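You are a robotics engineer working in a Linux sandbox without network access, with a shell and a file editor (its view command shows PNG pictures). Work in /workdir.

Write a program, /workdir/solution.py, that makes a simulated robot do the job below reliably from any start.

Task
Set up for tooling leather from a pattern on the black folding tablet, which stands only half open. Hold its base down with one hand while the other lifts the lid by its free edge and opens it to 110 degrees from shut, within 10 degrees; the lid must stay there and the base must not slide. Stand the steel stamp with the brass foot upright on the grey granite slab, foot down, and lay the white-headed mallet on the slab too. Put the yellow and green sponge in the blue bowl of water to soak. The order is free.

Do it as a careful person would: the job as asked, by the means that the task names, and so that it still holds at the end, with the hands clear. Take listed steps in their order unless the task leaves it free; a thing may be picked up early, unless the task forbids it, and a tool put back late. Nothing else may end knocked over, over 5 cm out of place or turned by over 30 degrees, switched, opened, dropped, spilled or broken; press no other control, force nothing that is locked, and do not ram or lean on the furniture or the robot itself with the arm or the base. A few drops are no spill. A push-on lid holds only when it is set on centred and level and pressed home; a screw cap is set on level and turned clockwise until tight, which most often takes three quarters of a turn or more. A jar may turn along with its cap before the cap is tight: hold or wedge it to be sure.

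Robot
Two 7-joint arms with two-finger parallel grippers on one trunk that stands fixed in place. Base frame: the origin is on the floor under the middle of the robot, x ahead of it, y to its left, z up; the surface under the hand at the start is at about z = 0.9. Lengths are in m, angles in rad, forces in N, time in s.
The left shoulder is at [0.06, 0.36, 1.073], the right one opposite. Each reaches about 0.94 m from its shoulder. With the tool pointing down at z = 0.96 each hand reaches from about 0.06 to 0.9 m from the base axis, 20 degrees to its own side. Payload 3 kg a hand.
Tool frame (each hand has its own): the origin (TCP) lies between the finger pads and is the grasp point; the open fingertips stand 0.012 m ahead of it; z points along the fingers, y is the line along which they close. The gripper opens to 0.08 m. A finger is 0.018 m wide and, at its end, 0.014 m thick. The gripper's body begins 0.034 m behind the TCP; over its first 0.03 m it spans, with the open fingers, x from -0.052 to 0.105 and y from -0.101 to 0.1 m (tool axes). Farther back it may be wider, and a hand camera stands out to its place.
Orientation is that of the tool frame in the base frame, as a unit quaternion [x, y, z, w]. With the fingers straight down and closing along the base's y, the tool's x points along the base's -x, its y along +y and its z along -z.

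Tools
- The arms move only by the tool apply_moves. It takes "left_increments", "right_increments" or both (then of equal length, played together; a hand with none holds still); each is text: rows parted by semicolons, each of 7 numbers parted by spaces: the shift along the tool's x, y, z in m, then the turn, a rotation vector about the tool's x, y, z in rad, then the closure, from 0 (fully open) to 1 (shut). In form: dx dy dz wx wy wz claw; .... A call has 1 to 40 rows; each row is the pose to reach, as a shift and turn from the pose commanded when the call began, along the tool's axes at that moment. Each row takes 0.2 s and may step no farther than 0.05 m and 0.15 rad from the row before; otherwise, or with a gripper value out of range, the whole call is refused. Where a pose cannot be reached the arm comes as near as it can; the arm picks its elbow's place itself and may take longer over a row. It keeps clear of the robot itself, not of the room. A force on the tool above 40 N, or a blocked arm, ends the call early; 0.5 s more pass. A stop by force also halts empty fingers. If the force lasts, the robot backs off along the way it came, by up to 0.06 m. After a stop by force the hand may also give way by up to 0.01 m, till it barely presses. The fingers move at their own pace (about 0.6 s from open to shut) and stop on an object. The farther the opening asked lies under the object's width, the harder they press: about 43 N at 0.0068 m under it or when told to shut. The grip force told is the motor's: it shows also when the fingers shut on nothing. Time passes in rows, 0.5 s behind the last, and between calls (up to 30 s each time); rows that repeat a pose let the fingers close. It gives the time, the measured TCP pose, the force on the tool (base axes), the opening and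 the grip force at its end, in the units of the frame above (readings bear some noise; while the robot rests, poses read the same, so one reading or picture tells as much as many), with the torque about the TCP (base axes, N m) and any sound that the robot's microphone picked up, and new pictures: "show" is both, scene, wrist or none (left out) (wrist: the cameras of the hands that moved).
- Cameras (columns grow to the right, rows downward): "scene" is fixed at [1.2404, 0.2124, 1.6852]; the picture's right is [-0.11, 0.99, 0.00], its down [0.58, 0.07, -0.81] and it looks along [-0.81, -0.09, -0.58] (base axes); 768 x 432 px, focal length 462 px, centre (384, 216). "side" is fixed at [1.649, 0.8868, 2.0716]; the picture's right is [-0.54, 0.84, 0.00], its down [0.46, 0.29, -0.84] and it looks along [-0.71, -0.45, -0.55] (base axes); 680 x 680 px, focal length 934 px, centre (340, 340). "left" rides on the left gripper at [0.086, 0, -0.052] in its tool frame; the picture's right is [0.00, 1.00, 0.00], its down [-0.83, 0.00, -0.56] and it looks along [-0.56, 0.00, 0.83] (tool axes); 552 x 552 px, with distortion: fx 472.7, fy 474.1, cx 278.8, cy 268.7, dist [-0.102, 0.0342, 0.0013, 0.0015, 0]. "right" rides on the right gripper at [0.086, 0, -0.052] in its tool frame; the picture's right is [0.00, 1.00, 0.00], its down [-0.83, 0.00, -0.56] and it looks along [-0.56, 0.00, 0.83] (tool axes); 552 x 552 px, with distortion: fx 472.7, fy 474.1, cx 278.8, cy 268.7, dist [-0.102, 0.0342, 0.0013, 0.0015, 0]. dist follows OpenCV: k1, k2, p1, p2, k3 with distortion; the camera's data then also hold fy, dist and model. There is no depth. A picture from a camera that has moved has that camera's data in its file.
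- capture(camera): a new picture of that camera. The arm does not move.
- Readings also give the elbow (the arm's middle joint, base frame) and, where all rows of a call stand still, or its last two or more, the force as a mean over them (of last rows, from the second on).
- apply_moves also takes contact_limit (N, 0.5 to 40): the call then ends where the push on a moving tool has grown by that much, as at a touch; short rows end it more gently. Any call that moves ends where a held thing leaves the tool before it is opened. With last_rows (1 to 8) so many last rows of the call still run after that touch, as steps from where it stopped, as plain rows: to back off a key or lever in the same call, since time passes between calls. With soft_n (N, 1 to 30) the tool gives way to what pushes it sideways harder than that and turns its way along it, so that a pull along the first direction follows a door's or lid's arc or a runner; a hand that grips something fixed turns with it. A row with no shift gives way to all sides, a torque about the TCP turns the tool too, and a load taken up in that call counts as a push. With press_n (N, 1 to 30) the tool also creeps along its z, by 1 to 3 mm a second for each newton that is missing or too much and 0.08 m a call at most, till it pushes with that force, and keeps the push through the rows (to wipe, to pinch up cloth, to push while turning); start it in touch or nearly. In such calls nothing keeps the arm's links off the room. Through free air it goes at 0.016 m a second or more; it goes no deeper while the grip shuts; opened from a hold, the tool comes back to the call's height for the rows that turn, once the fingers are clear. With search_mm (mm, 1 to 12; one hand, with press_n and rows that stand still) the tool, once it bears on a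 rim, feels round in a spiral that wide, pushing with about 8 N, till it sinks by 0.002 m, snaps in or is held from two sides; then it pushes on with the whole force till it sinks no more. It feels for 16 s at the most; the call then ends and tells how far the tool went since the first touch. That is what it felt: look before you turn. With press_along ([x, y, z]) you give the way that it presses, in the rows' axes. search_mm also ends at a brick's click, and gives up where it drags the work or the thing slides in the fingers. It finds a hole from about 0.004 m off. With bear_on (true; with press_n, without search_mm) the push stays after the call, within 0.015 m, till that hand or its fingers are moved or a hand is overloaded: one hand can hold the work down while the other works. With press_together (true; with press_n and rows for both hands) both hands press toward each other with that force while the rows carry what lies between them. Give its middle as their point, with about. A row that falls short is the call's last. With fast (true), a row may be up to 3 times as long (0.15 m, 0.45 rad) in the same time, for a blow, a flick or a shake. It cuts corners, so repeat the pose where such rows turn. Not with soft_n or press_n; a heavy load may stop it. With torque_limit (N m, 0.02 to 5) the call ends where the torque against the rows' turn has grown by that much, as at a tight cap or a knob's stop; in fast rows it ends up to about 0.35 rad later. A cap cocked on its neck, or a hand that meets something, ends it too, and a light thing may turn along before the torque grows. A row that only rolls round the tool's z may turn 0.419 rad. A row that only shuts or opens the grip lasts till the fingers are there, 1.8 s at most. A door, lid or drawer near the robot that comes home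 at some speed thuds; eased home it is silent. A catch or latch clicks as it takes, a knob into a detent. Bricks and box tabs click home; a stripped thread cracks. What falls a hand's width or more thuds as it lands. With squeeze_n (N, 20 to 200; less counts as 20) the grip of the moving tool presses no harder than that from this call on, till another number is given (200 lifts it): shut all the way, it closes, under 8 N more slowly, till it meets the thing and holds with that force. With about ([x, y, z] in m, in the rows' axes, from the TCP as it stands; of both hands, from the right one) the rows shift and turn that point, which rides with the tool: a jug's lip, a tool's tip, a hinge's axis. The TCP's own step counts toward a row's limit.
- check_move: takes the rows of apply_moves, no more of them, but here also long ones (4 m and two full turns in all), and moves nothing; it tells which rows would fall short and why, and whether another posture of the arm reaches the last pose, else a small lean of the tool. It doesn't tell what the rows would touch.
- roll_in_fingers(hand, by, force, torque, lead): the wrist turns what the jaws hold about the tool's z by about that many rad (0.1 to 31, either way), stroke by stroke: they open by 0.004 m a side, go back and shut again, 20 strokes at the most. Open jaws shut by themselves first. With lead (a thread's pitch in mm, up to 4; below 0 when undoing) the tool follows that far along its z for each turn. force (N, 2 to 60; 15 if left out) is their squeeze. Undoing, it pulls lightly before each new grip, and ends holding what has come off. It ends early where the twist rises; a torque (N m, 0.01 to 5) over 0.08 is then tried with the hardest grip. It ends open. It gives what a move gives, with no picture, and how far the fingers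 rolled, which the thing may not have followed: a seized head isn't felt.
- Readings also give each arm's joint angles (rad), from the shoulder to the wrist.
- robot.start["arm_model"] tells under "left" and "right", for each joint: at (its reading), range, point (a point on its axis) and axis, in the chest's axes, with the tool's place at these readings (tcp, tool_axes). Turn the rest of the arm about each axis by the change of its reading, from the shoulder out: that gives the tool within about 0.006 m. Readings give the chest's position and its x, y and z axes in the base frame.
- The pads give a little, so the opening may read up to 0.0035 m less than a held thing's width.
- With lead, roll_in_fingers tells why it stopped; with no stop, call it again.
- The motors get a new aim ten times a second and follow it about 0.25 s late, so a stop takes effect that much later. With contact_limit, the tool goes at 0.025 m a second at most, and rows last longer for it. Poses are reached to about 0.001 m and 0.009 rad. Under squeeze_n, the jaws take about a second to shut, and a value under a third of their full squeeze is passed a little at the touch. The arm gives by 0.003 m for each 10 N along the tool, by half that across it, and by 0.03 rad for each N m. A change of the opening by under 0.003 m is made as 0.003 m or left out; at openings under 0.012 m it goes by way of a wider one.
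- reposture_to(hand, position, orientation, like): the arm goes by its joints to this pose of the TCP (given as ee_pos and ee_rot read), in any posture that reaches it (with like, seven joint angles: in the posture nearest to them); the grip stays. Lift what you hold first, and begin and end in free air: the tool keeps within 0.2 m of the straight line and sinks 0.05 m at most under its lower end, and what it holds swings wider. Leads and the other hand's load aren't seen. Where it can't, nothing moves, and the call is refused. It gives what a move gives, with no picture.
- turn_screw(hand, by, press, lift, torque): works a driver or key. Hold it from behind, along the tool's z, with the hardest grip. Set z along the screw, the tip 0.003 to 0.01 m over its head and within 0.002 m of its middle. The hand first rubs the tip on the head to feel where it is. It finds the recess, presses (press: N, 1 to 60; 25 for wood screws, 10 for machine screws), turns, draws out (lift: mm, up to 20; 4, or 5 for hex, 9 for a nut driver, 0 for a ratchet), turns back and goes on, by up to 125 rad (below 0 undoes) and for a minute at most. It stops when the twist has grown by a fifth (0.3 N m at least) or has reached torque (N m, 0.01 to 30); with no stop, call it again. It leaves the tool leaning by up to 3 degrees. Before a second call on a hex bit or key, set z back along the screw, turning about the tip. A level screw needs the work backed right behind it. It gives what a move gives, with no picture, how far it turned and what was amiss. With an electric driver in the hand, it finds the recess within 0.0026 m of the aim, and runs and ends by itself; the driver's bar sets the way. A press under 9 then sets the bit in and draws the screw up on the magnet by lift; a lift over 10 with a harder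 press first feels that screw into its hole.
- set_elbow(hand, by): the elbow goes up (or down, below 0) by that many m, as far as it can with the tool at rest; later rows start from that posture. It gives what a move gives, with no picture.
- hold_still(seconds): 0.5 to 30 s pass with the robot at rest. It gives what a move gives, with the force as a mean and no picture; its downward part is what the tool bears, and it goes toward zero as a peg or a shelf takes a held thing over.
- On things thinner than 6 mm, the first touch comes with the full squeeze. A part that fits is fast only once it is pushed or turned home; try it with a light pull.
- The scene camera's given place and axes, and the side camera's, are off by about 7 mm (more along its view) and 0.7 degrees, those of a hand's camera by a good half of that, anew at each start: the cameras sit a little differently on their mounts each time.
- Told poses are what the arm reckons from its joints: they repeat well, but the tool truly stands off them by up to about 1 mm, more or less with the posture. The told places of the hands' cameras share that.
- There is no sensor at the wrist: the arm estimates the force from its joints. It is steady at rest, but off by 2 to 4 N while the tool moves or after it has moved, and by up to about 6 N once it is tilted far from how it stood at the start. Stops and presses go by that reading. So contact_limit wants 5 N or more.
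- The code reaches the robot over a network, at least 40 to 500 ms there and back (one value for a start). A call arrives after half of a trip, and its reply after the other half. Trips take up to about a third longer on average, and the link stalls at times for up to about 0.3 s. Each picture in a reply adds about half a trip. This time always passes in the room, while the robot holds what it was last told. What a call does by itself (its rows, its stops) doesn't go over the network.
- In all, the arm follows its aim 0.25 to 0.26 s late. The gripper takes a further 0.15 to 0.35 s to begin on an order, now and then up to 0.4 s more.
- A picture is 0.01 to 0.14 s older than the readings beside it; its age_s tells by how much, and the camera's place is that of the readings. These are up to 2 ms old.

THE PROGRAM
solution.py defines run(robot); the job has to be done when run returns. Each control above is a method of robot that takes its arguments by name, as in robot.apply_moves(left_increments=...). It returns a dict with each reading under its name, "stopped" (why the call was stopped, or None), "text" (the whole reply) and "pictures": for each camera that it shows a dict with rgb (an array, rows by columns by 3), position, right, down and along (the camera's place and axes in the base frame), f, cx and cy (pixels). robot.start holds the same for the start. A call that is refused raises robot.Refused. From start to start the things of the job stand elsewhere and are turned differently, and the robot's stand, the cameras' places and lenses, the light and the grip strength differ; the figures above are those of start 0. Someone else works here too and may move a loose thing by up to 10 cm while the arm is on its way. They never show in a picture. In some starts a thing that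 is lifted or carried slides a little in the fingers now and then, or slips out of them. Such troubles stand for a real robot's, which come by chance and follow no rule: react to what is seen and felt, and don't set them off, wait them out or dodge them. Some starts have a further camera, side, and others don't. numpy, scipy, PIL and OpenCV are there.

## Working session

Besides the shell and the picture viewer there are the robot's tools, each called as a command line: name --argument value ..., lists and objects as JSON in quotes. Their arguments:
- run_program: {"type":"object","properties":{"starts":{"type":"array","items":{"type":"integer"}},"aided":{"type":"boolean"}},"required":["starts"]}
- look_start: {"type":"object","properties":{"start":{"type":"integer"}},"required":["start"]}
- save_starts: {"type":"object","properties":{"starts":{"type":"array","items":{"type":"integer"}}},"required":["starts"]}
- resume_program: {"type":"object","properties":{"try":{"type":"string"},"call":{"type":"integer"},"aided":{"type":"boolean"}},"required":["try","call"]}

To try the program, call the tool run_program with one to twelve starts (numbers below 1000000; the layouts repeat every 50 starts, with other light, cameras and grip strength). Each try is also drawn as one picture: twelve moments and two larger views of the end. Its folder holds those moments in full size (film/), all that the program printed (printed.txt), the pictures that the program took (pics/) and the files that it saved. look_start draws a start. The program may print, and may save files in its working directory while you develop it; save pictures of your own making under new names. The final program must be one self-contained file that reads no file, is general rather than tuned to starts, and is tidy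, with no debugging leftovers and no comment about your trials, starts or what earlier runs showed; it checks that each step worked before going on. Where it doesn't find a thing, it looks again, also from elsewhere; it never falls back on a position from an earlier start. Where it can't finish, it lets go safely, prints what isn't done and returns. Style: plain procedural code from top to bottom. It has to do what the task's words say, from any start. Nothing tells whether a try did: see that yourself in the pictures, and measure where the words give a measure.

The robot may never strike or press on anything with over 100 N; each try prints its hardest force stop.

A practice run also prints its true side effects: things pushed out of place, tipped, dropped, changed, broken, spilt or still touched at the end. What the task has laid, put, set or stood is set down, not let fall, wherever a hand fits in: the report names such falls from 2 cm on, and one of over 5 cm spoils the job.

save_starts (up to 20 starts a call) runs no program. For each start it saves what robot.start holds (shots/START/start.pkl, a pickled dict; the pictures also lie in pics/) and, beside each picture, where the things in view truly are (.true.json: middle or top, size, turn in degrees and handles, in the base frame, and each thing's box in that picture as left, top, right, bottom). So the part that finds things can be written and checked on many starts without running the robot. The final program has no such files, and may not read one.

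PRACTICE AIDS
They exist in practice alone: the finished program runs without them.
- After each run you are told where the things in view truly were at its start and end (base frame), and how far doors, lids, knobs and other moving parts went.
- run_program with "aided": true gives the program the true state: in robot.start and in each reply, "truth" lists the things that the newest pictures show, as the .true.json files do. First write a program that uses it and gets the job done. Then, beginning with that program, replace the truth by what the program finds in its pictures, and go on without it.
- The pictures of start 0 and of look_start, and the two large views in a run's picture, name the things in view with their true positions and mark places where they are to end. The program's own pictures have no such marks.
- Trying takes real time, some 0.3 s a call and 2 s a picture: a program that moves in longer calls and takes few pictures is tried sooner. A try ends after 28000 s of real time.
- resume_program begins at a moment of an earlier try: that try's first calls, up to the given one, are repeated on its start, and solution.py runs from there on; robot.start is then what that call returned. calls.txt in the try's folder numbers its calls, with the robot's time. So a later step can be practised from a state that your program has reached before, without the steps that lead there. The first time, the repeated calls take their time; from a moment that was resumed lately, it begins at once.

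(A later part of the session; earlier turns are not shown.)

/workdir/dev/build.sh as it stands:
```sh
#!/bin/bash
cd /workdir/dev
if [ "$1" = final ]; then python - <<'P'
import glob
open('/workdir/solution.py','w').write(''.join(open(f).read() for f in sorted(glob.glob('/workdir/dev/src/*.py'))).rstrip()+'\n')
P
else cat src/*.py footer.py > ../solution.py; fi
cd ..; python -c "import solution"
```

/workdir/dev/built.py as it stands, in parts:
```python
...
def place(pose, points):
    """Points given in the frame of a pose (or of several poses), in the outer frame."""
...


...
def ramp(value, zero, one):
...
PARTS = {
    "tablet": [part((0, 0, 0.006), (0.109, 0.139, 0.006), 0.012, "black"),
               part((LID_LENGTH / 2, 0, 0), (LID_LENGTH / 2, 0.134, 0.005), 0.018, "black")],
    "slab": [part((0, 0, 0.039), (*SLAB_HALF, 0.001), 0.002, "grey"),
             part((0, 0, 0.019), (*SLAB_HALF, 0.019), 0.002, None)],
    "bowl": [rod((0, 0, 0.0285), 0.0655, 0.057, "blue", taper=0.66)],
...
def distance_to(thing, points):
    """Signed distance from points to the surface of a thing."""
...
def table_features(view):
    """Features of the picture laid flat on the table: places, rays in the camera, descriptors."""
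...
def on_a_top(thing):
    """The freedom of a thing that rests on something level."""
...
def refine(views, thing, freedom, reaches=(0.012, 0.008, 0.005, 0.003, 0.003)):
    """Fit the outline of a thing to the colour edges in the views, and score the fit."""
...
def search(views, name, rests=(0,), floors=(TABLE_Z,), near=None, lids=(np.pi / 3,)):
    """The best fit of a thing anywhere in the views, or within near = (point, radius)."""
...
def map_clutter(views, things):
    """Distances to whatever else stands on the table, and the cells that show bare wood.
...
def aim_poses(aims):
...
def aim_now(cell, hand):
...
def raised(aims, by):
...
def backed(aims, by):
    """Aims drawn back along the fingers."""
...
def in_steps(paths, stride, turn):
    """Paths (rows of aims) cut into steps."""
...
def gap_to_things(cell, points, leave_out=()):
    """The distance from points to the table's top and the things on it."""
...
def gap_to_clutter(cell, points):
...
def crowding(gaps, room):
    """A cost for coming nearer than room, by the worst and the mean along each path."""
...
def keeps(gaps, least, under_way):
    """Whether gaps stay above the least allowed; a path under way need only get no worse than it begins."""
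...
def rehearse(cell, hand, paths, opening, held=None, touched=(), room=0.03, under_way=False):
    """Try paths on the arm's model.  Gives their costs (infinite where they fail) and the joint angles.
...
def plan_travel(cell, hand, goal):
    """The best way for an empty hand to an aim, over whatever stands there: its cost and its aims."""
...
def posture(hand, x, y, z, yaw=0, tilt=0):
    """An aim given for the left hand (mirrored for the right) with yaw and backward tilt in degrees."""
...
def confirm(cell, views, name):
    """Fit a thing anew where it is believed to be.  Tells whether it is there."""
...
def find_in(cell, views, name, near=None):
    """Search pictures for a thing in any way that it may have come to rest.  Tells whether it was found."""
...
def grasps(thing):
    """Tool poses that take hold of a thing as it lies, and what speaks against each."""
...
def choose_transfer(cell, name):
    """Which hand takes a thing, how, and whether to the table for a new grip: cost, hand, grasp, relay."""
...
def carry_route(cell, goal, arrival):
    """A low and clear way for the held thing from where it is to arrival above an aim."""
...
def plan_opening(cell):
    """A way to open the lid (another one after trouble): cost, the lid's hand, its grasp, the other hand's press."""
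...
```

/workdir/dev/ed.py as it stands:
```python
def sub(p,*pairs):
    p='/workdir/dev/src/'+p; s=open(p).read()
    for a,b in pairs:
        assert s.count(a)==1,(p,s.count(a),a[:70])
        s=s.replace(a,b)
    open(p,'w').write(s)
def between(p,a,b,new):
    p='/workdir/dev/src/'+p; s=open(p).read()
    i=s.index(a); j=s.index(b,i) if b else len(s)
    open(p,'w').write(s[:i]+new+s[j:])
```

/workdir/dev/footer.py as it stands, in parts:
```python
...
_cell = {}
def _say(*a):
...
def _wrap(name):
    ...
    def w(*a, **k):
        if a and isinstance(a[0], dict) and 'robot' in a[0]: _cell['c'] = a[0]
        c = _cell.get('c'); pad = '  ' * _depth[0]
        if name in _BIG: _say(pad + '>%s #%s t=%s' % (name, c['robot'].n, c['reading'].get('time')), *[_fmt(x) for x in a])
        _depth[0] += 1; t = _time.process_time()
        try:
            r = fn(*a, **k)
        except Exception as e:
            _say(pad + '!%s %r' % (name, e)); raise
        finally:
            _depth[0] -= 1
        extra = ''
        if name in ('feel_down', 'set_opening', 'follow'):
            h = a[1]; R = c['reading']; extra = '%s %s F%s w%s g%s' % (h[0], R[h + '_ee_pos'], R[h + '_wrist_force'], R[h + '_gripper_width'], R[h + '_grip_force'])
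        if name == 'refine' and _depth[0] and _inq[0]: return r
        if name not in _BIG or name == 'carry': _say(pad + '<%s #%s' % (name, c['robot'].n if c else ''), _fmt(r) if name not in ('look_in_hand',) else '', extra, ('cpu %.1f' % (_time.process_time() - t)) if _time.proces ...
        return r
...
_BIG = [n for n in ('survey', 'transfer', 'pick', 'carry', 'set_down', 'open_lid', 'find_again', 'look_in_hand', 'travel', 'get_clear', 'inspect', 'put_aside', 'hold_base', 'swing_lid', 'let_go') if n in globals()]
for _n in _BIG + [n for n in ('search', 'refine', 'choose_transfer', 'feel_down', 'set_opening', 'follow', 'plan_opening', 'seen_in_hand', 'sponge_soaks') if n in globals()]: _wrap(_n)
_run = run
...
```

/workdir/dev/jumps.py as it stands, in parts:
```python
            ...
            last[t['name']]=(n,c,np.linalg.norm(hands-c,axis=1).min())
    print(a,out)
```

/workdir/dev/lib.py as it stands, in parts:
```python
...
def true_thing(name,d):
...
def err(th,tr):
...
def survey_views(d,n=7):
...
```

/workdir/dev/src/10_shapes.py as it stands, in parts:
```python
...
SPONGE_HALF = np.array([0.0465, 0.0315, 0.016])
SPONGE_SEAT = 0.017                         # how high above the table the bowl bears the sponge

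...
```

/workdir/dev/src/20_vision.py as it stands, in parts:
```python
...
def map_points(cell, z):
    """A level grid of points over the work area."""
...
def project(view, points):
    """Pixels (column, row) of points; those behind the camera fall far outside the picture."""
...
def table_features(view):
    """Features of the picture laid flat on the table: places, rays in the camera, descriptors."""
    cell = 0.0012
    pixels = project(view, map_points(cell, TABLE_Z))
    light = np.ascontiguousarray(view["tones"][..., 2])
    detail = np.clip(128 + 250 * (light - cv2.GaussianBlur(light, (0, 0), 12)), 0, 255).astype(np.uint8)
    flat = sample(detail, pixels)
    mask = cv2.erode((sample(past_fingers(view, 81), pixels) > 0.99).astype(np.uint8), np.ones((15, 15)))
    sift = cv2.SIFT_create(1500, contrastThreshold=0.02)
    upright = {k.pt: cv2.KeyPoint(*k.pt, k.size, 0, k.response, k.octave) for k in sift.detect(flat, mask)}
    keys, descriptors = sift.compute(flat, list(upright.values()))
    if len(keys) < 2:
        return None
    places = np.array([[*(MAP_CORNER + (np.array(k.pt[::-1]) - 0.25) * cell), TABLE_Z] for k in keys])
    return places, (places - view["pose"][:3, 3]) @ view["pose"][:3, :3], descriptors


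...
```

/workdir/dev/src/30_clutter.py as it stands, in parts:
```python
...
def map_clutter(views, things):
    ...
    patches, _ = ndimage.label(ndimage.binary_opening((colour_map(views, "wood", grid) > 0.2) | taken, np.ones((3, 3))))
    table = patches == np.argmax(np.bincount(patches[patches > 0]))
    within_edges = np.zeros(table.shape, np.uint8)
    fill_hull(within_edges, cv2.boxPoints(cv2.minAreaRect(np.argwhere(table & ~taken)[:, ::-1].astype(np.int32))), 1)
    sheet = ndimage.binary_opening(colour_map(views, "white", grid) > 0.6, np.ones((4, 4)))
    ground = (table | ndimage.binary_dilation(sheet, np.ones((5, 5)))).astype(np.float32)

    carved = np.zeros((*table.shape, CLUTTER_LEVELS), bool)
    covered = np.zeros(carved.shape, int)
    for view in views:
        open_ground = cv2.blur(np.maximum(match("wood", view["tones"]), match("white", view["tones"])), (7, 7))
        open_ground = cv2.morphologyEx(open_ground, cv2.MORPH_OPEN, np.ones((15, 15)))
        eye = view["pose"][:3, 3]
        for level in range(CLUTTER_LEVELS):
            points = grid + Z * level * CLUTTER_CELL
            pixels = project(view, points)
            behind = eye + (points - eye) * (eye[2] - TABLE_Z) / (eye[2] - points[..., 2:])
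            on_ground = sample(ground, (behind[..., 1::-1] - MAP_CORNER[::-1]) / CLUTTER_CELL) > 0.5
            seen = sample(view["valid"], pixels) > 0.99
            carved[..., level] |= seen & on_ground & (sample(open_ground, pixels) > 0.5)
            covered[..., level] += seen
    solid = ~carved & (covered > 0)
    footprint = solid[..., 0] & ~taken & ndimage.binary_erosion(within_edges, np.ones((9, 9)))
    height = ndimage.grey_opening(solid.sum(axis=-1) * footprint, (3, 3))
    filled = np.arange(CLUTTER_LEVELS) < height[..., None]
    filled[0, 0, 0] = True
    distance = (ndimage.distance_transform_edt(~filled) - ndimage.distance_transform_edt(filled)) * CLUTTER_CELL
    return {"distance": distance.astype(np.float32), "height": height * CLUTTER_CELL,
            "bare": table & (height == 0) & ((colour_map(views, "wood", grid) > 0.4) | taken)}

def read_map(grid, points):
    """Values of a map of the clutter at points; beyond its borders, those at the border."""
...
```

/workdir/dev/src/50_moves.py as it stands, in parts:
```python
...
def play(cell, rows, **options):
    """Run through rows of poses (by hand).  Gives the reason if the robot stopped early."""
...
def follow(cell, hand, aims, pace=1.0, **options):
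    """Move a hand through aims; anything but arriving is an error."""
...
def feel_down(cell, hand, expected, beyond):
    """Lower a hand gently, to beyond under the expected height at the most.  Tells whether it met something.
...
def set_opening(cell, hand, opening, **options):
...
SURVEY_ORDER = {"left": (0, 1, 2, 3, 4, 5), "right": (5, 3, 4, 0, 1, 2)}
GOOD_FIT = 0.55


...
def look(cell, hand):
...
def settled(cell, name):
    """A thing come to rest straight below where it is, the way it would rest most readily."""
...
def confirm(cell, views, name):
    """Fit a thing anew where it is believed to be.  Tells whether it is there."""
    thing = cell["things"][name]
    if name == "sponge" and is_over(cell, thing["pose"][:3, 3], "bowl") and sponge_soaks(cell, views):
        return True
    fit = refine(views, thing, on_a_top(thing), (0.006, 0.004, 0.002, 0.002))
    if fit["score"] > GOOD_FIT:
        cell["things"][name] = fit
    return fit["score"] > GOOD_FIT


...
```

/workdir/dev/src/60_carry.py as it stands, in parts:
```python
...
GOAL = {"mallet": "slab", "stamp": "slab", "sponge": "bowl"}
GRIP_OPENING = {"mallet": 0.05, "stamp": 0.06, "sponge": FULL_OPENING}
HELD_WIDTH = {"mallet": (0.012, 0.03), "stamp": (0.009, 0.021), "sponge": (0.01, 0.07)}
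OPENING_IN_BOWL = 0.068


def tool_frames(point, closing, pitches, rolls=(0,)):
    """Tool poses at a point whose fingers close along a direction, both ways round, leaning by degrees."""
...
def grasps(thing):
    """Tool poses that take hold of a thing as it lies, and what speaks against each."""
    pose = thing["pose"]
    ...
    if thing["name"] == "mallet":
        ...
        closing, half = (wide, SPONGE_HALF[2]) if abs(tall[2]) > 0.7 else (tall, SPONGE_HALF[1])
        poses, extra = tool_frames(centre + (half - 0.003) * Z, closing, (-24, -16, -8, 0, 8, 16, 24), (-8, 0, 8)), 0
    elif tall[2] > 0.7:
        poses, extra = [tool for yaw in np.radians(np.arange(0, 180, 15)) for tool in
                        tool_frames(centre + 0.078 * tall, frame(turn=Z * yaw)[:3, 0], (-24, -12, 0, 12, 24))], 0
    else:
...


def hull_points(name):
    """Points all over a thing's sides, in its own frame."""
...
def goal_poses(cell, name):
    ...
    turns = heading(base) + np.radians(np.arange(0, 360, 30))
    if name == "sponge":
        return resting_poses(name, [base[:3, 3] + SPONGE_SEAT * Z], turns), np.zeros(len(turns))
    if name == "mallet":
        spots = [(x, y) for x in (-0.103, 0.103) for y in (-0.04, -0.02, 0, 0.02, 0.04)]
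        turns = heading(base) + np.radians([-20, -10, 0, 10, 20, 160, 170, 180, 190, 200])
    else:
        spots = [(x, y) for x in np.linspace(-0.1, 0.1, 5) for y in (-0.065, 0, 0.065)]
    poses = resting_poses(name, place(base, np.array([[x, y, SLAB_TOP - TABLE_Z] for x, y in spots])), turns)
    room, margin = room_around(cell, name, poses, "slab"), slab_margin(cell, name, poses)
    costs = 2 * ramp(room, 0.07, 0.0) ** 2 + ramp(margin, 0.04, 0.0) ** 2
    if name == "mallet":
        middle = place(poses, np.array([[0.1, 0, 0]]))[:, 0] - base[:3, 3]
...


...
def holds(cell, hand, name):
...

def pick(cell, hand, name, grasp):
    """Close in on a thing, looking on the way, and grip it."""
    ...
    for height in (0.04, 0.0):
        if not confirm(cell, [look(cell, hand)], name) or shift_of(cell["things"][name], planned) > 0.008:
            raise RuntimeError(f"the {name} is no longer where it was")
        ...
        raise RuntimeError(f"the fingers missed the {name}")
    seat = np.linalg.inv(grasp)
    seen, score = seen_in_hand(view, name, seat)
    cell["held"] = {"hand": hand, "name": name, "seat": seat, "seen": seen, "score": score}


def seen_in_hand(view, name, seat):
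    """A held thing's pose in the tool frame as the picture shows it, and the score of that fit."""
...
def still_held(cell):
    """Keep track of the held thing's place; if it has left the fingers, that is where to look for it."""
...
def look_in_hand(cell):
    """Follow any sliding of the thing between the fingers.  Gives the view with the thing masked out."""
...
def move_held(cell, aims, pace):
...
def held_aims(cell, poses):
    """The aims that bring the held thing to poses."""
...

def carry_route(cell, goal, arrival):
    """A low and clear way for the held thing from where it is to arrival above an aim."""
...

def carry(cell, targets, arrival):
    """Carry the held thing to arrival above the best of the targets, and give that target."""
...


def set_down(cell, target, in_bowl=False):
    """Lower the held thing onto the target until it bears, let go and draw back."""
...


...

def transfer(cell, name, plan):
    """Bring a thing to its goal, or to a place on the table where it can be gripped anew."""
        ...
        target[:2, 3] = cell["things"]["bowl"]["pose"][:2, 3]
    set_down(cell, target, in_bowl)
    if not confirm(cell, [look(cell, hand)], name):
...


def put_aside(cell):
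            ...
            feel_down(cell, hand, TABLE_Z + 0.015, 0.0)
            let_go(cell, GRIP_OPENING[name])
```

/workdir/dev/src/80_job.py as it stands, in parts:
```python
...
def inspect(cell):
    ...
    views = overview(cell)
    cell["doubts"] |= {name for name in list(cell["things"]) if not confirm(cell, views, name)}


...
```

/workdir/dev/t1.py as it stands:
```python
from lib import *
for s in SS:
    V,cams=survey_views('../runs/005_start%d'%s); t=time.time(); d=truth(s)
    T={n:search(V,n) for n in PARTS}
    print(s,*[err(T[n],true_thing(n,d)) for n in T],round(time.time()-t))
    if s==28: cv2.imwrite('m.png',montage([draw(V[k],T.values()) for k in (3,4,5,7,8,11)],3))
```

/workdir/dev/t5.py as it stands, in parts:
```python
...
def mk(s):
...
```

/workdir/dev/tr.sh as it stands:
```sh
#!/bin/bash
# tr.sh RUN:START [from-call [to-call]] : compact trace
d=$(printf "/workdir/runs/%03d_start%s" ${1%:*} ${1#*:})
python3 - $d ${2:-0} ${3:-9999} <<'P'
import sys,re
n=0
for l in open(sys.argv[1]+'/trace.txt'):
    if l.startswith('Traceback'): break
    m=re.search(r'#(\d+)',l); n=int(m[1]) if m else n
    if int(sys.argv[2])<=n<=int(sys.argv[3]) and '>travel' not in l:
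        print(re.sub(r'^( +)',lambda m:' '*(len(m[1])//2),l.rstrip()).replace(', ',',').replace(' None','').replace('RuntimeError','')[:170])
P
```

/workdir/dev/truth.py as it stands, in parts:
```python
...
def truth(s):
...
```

```bash
cd /workdir/dev
sed -i "s/if 'key' in t\['name'\] and .*: continue/if t['name'] not in NM.values(): continue/; s/print(a,out)/print(a,out[:3])/" jumps.py; python jumps.py 7:0 7:2 7:3 7:17 8:2 8:3 8:5 8:6 8:7 8:8 8:9 8:10 8:15 | cut -c1-200
python - <<'P'
from ed import *
sub('50_moves.py',
('''    fit = refine(views, thing, on_a_top(thing), (0.006, 0.004, 0.002, 0.002))
    if fit["score"] > GOOD_FIT:
        cell["things"][name] = fit
    return fit["score"] > GOOD_FIT
''','''    fit = refine(views, thing, on_a_top(thing), (0.014, 0.01, 0.007, 0.004, 0.002, 0.002))
    if fit["score"] > FAIR_FIT[name]:
        cell["things"][name] = fit
    return fit["score"] > FAIR_FIT[name]
'''),
('GOOD_FIT = 0.55\n','''
# The least score of a fit: for a thing that is searched for, and for each thing where it is expected.
GOOD_FIT = 0.55
FAIR_FIT = {"tablet": 0.65, "slab": 0.5, "bowl": 0.5, "sponge": 0.5, "mallet": 0.45, "stamp": 0.35}
'''))
sub('10_shapes.py',('SPONGE_SEAT = 0.017 ','SPONGE_SEAT = 0.022 '))
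sub('70_tablet.py',('planned) > 0.008','planned) > 0.015'))
sub('60_carry.py',('planned) > 0.008','planned) > 0.015'),
('OPENING_IN_BOWL = 0.068\n','FIRST_OPENING = {"mallet": 0.04, "stamp": 0.022, "sponge": 0.074}\nSTAMP_HEIGHT = 0.099\nPALM = 0.034                                # how far behind the TCP the gripper\'s body begins\n'),
('(-24, -16, -8, 0, 8, 16, 24), (-8, 0, 8)), 0','(-24, -16, -8, 0, 8, 16, 24)), 0'),
('centre + 0.078 * tall','centre + 0.073 * tall'),
('''    if name == "sponge":
        set_opening(cell, hand, 2 * np.abs(grasp[:3, 1]) @ SPONGE_HALF - 0.018, squeeze_n=20)
    else:
        set_opening(cell, hand, 0.0, squeeze_n=200)
    view = look(cell, hand)
    if not holds(cell, hand, name):
        set_opening(cell, hand, GRIP_OPENING[name])
        raise RuntimeError(f"the fingers missed the {name}")
    seat = np.linalg.inv(grasp)
    seen, score = seen_in_hand(view, name, seat)
''','''    seat = np.linalg.inv(grasp)
    if not close_on(cell, hand, name, seat):
        raise RuntimeError(f"the fingers missed the {name}")
    seen, score = seen_in_hand(look(cell, hand), name, seat)
'''),
('def pick(cell, hand, name, grasp):','''def close_on(cell, hand, name, seat):
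    """Close the fingers as suits a thing.  Tells whether they hold it; if not, they open again."""
    opening = 2 * np.abs(seat[1, :3]) @ SPONGE_HALF - 0.018 if name == "sponge" else 0.0
    set_opening(cell, hand, opening, squeeze_n=SQUEEZE[name])
    cell["reading"] = cell["robot"].hold_still(seconds=0.6)
    if holds(cell, hand, name):
        return True
    set_opening(cell, hand, GRIP_OPENING[name])
    return False


def pick(cell, hand, name, grasp):'''),
('HELD_WIDTH = ','SQUEEZE = {"mallet": 200, "stamp": 25, "sponge": 20}\nHELD_WIDTH = '))
between('60_carry.py','def set_down(','def transfer(','''def set_down(cell, target):
    """Lower the held thing onto the target until it bears and let go; again, should it cling to a finger."""
    hand, name = cell["held"]["hand"], cell["held"]["name"]
    for _ in range(3):
        aim = held_aims(cell, target)
        move_held(cell, [raised(aim, aim_now(cell, hand)[2] - aim[2]), raised(aim, 0.02)], 0.25)
        feel_down(cell, hand, aim[2], 0.002 if name == "sponge" else 0.02)
        still_held(cell)
        if let_go(cell):
            return
        look_in_hand(cell)
    raise RuntimeError(f"the {name} clings to the fingers")


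def let_go(cell):
    """Open the hand, draw it back and feel between the fingers.  Tells whether the thing stayed behind."""
    hand, name, seat = (cell["held"][key] for key in ("hand", "name", "seat"))
    thing = cell["things"][name] = settled(cell, name)
    set_opening(cell, hand, FIRST_OPENING[name])
    start = aim_now(cell, hand)
    if name == "stamp" and thing["pose"][2, 2] > 0.9:
        # Sliding down the shaft until the palm is just over the cap unhooks the cap from the pads.
        depth = start[2] + PALM - thing["pose"][2, 3] - STAMP_HEIGHT - 0.002
        play(cell, {hand: aim_poses(raised(start, -np.linspace(0, np.clip(depth, 0, 0.02), 6)))})
    else:
        follow(cell, hand, [backed(start, 0.01)], 0.1)
    set_opening(cell, hand, GRIP_OPENING[name])
    follow(cell, hand, [backed(start, 0.06)], 0.25)
    if not close_on(cell, hand, name, seat):
        cell["held"] = None
    return cell["held"] is None


''')
sub('60_carry.py',('set_down(cell, target, in_bowl)','set_down(cell, target)'),('let_go(cell, GRIP_OPENING[name])','let_go(cell)'))
P
grep -n "def mk" -A22 t5.py | head -60
```

```text
7:0 []
7:2 []
7:3 []
7:17 []
8:2 []
8:3 []
8:5 []
8:6 []
8:7 []
8:8 []
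8:9 []
8:10 []
8:15 []
5:def mk(s):
6-    d=truth(s); st=dict(start(s)); T={n:true_thing(n,d) for n in PARTS}
7-    sh=np.round((T['slab']['pose'][:3,3]-slab0)[:2]/CLUTTER_CELL).astype(int)
8-    C={k:ndimage.shift(v.astype(np.float32),[*sh,0][:v.ndim],order=0,mode='nearest').astype(v.dtype) for k,v in C0.items()}
9-    cell={"reading":st,"things":T,"clutter":C,"held":None,"doubts":set(),"arms":{h:read_arm(st,h) for h in HANDS},"opening":dict.fromkeys(HANDS,0.08),"relays":dict.fromkeys(GOAL,0),"troubles":dict.fromkeys(PARTS,0)}
10-    for h in HANDS:
11-        g=aim_poses(posture(h,0.38,0.52,1.3)); q=track(cell['arms'][h],np.array([PARKED_JOINTS]),np.array([[g,g,g]]))[0][0,-1]
12-        st[h+'_joint angles']=q.tolist(); st[h+'_ee_pos']=g[:3,3].tolist(); st[h+'_ee_rot']=[0,1,0,0]
13-    return cell
14-if __name__=='__main__':
15-  for s in range(int(sys.argv[1]),int(sys.argv[2])):
16-    try: cell=mk(s)
17-    except KeyError as e: print(s,'missing',e); continue
18-    out=[]
19-    for n in GOAL:
20-        c,h,g,r=choose_transfer(cell,n); out.append('%s %.1f%s%s'%(n[:2],c,h[0],'R' if r else ''))
21-    for n in GOAL: cell['things'].pop(n)
22-    P=plan_opening(cell)
23-    print(s,*out,'ta %.1f'%P[0],P[1][0] if len(P)>1 else '',end=' | ',flush=True)
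```

```bash
cd /workdir/dev; python - <<'P'
from ed import *
sub('80_job.py',('''    cell["doubts"] |= {name for name in list(cell["things"]) if not confirm(cell, views, name)}
''','''    for name in PARTS:
        if name not in cell["things"]:
            find_in(cell, views, name)
        elif not confirm(cell, views, name):
            cell["doubts"].add(name)
'''))
s=open('footer.py').read()
s=s.replace("        c = _cell.get('c')\n        if c:","        import resource; _say('rss MB', resource.getrusage(0).ru_maxrss // 1024, 'cpu', _time.process_time())\n        c = _cell.get('c')\n        if c:")
s=s.replace("'seen_in_hand', 'sponge_soaks')","'seen_in_hand', 'sponge_soaks', 'close_on')")
open('footer.py','w').write(s)
P
./build.sh; (python t5.py 0 25 > o1.txt &  python t5.py 25 50 > o2.txt; wait); cat o1.txt o2.txt | tr '|' '\n' | awk '{print}' | grep -i "inf\| [4-9]\.[0-9][lr]\|[0-9][0-9]\.[0-9][lr]" | head -30; echo; /usr/bin/time -v python t1.py 2>&1 | grep -v "^\s[A-LN-Z]" | cut -c1-220 | head -16
```

```text
 3 ma 5.3rR st 0.7l sp 3.5rR ta 0.9 r 
 5 ma 0.0r st 0.7l sp infl ta 1.5 l 
 15 ma 5.8rR st 0.9l sp 2.2r ta 1.2 r 
 16 ma 0.5l st 0.7l sp 4.0rR ta 2.2 r 
 17 ma 2.7l st 0.8l sp 4.6rR ta 1.6 r 
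 18 ma 0.1r st 0.7r sp 4.1rR ta 1.5 l 
 20 ma -0.1l st 0.7l sp 4.1rR ta 1.7 r 
 30 ma 3.3rR st 0.7l sp 4.3rR ta 1.6 r 
 43 ma -0.1l st 0.9l sp 4.0rR ta 1.9 r 
 44 ma 0.9r st 0.7l sp infl ta 1.6 r 

bash: line 88: /usr/bin/time: No such file or directory
```

```bash
cd /workdir/dev; python - <<'P'
from ed import *
sub('60_carry.py',('''        poses, extra = tool_frames(centre + (half - 0.003) * Z, closing, (-24, -16, -8, 0, 8, 16, 24)), 0
''','''        poses = tool_frames(centre + (half - 0.003) * Z, closing, (-24, -16, -8, 0, 8, 16, 24), (-8, 0, 8))
        extra = 12 * np.abs(np.array(poses)[:, 2, 1])
'''))
P
./build.sh; python t5.py 5 6; python t5.py 44 45; echo; cat t1.py | head -20; python - <<'P' 2>&1 | cut -c1-200
import resource,sys
sys.argv=['t1']
from lib import *
for s in (0,2,17,33):
    V,c=survey_views('/workdir/runs/005_start%d'%s); d=truth(s)
    T={n:search(V,n) for n in PARTS}; C=map_clutter(V,T)
    print(s,*[err(T[n],true_thing(n,d)) for n in PARTS],resource.getrusage(0).ru_maxrss//1024); del V
P
```

```text
5 ma 0.0r st 0.7l sp 2.8l ta 1.5 l | 44 ma 0.9r st 0.7l sp 6.4rR ta 1.6 r | 
from lib import *
for s in SS:
    V,cams=survey_views('../runs/005_start%d'%s); t=time.time(); d=truth(s)
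    T={n:search(V,n) for n in PARTS}
    print(s,*[err(T[n],true_thing(n,d)) for n in T],round(time.time()-t))
    if s==28: cv2.imwrite('m.png',montage([draw(V[k],T.values()) for k in (3,4,5,7,8,11)],3))
0 tab 0.97(-0.6 +2.1 -0.0 L59.5) sla 0.98(-1.4 -0.6 +0.0) bow 0.99(-0.1 +0.2) spo 1.01(+0.8 +3.1 -0.1) mal 0.93(+0.1 +2.4 -0.2) sta 0.93(-1.0 +1.3) 390
2 tab 0.96(-1.6 +0.8 +0.1 L59.9) sla 1.00(-2.5 +0.8 +0.1) bow 0.99(-0.9 +0.5) spo 0.95(-0.8 +0.2 +0.0) mal 0.99(-0.3 +0.2 +0.5) sta 0.98(-1.7 +0.8) 402
17 tab 0.94(-0.3 -0.3 -0.2 L60.2) sla 1.00(-1.4 +0.1 +0.1) bow 0.99(-0.1 +0.4) spo 1.00(-0.2 +0.2 -0.4) mal 0.99(+2.5 -0.0 +0.4) sta 0.97(+0.2 +0.1) 410
33 tab 0.98(+0.3 +0.9 -0.2 L59.4) sla 0.98(-0.3 -0.8 +0.2) bow 0.99(+0.3 +0.7) spo 1.00(+0.0 +0.2 -0.2) mal 0.99(+1.6 +0.3 -0.2) sta 0.98(+0.3 -0.1) 410
```

```bash
cd /workdir/dev; python - <<'P' 2>&1 | cut -c1-200
import resource,sys,tracemalloc
from t5 import *
print('base',resource.getrusage(0).ru_maxrss//1024)
tracemalloc.start()
def m(n):
    print(n,[x>>20 for x in tracemalloc.get_traced_memory()],resource.getrusage(0).ru_maxrss//1024,round(time.process_time())); tracemalloc.reset_peak()
V,c=survey_views('/workdir/runs/005_start0'); m('views')
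T={n:search(V,n) for n in PARTS}; m('search')
C=map_clutter(V,T); m('clutter')
table_features(V[3]); m('feat')
del V
cell=mk(0); c,h,g,r=choose_transfer(cell,'sponge'); m('choose')
plan_opening(cell); m('open')
plan_travel(cell,'left',posture('left',.5,.2,1.1)); m('travel')
cell['held']={'hand':'left','name':'mallet','seat':np.linalg.inv(np.linalg.inv(cell['things']['mallet']['pose'])@grasps(cell['things']['mallet'])[0][12])}
carry_route(cell,posture('left',.6,-.1,1.0),0.03); m('route')
P
```

```text
base 99
views [77, 128] 235 1
search [77, 106] 236 8
clutter [86, 244] 399 13
feat [86, 225] 496 14
choose [22, 86] 496 15
open [22, 29] 496 16
travel [22, 28] 496 17
route [22, 339] 560 20
```

```bash
cd /workdir/dev; python - <<'P'
from ed import *
sub('20_vision.py',('    pixels = project(view, map_points(cell, TABLE_Z))\n','    pixels = np.concatenate([project(view, strip) for strip in np.array_split(map_points(cell, TABLE_Z), 10)])\n'))
sub('30_clutter.py',('covered = np.zeros(carved.shape, int)','covered = np.zeros_like(carved)'),('covered[..., level] += seen','covered[..., level] |= seen'),('solid = ~carved & (covered > 0)','solid = covered & ~carved'))
between('60_carry.py','def carry_route(','def carry(','''def carry_costs(cell, paths, load):
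    """What speaks against carrying a load (points in the tool frame) along each path.

    A path is the better the less of it leads over other things, onto which the load could fall.
    """
    hand, name = cell["held"]["hand"], cell["held"]["name"]
    costs = rehearse(cell, hand, paths, GRIP_OPENING[name], held=name, room=0.04, under_way=True)[0]
    points = place(aim_poses(in_steps(paths, 0.025, 0.15)), load)
    gaps = gap_to_things(cell, points, (name,)).min(axis=2)
    costs += 2 * crowding(gaps, 0.03) + 2 * crowding(gap_to_clutter(cell, points).min(axis=2), 0.03)
    under = points.mean(axis=2) * [1, 1, 0] + Z * (TABLE_Z + 0.005)
    risk = np.min([distance_to(thing, under) for other, thing in cell["things"].items()
                   if other not in (name, "slab", GOAL[name])] + [gap_to_clutter(cell, under)], axis=0)
    off_table = read_map(cell["clutter"]["bare"].astype(float), under) < 0.5
    costs += 3 * np.mean(ramp(risk, 0.06, 0.0), axis=1) + 2 * np.mean(off_table, axis=1)
    costs += np.linalg.norm(np.diff(paths[..., :3], axis=1), axis=2).sum(axis=1)
    return np.where(keeps(gaps, 0.004, True), costs, np.inf)


def carry_route(cell, goal, arrival):
    """A low and clear way for the held thing from where it is to arrival above an aim: cost and aims."""
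    start = aim_now(cell, cell["held"]["hand"])
    along = goal[:2] - start[:2]
    aside = np.array([-along[1], along[0], 0, 0, 0, 0]) / (np.linalg.norm(along) + 1e-6)
    load = place(cell["held"]["seat"], hull_points(cell["held"]["name"]))
    ground = start[2] - place(aim_poses(start), load)[:, 2].min() + TABLE_Z
    swerves = np.array([-0.2, -0.1, -0.04, 0, 0.04, 0.1, 0.2])
    best = (np.inf, None)
    for lift in (0.035, 0.07, 0.13, 0.2, 0.29):
        height = ground + lift
        paths = np.array([[raised(start, max(height - start[2], 0)), start + 0.25 * (goal - start) + first * aside,
                           start + 0.65 * (goal - start) + second * aside, raised(goal, max(height - goal[2], arrival))]
                          for first in swerves for second in swerves])
        paths[:, 1:3, 2] = height, max(height, goal[2] + arrival - 0.02)
        if 8 * lift < best[0]:
            costs = carry_costs(cell, paths, load) + 8 * lift
            best = min(best, (costs.min(), paths[np.argmin(costs)]), key=lambda route: route[0])
    return best


''')
P
./build.sh; ./tr.sh 8:10 74 92
```

```text
  <follow #74 l [0.6481,-0.1265,0.924] F[-1.7,-0.1,0.9] w0.0501 g0.1
  <set_opening #75 0.0235 l [0.6479,-0.1266,0.9242] F[-2.1,-0.5,1.1] w0.0235 g37.7
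   <refine #77 <mallet 0.22 P[0.6692,-0.0894,0.9248][3.7,2.1,-119.7]>
  <seen_in_hand #77 [P[0.0429,0.0,-0.0002][-0.0,-177.0,-0.0],0.2221]
 <follow #78 l [0.648,-0.1266,0.9489] F[-1.0,0.6,-3.1] w0.0235 g38.1
 >look_in_hand #78 t=187.4
   <refine #80 <mallet 0.21 P[0.6695,-0.0894,0.9504][3.7,2.2,-119.7]>
  <seen_in_hand #80 [P[0.0428,0.0,-0.0005][0.0,-176.9,-0.0],0.2131]
 >carry #80 t=188.8  [A(46,4,4),A(46,)] 0.0350
  <follow #82 l [0.7007,0.2844,0.9997] F[-0.5,0.0,-2.4] w0.0234 g37.8
 <carry #82 P[0.6938,0.327,0.965][2.1,2.5,-79.9]  cpu 5.0
 >look_in_hand #82 t=202.5
   <refine #84 <mallet 0.26 P[0.6933,0.3272,0.9966][1.2,1.7,-80.2]>
  <seen_in_hand #84 [P[0.0437,0.0,0.0028][0.0,-178.1,-0.0],0.2553]
 >set_down #84 t=204.0  P[0.6938,0.327,0.965][2.1,2.5,-79.9] False
  <follow #85 l [0.7017,0.2841,0.9862] F[-2.0,1.0,-2.7] w0.0234 g37.8
  <feel_down #86 True l [0.7018,0.284,0.9671] F[-0.5,-0.8,-2.1] w0.0234 g38.0
  >let_go #86 t=209.7  0.0500
   <set_opening #87 0.0504 l [0.7018,0.2839,0.9672] F[-0.7,-0.5,0.7] w0.0504 g0.1
   <follow #88 l [0.702,0.2832,1.0275] F[-1.0,0.9,-0.3] w0.0504 g0.1
 <refine #90 <mallet 0.76 P[0.6946,0.3267,0.965][2.1,2.5,-79.6]>
>get_clear #90 t=215.5
  <follow #91 l [0.3794,0.5209,1.2994] F[0.3,0.2,0.3] w0.0504 g0.1
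<choose_transfer #91 [0.3950,left,P[0.0,0.0,0.078][78.3,-162.1,-0.0],False]
>transfer #91 t=220.7  stamp [left,P[0.0,0.0,0.078][78.3,-162.1,-0.0],False]
 >pick #91 t=220.7  left stamp P[0.0,0.0,0.078][78.3,-162.1,-0.0]
   <follow #92 l [0.508,0.1684,1.0571] F[-1.3,1.0,0.1] w0.0605 g0.2
```

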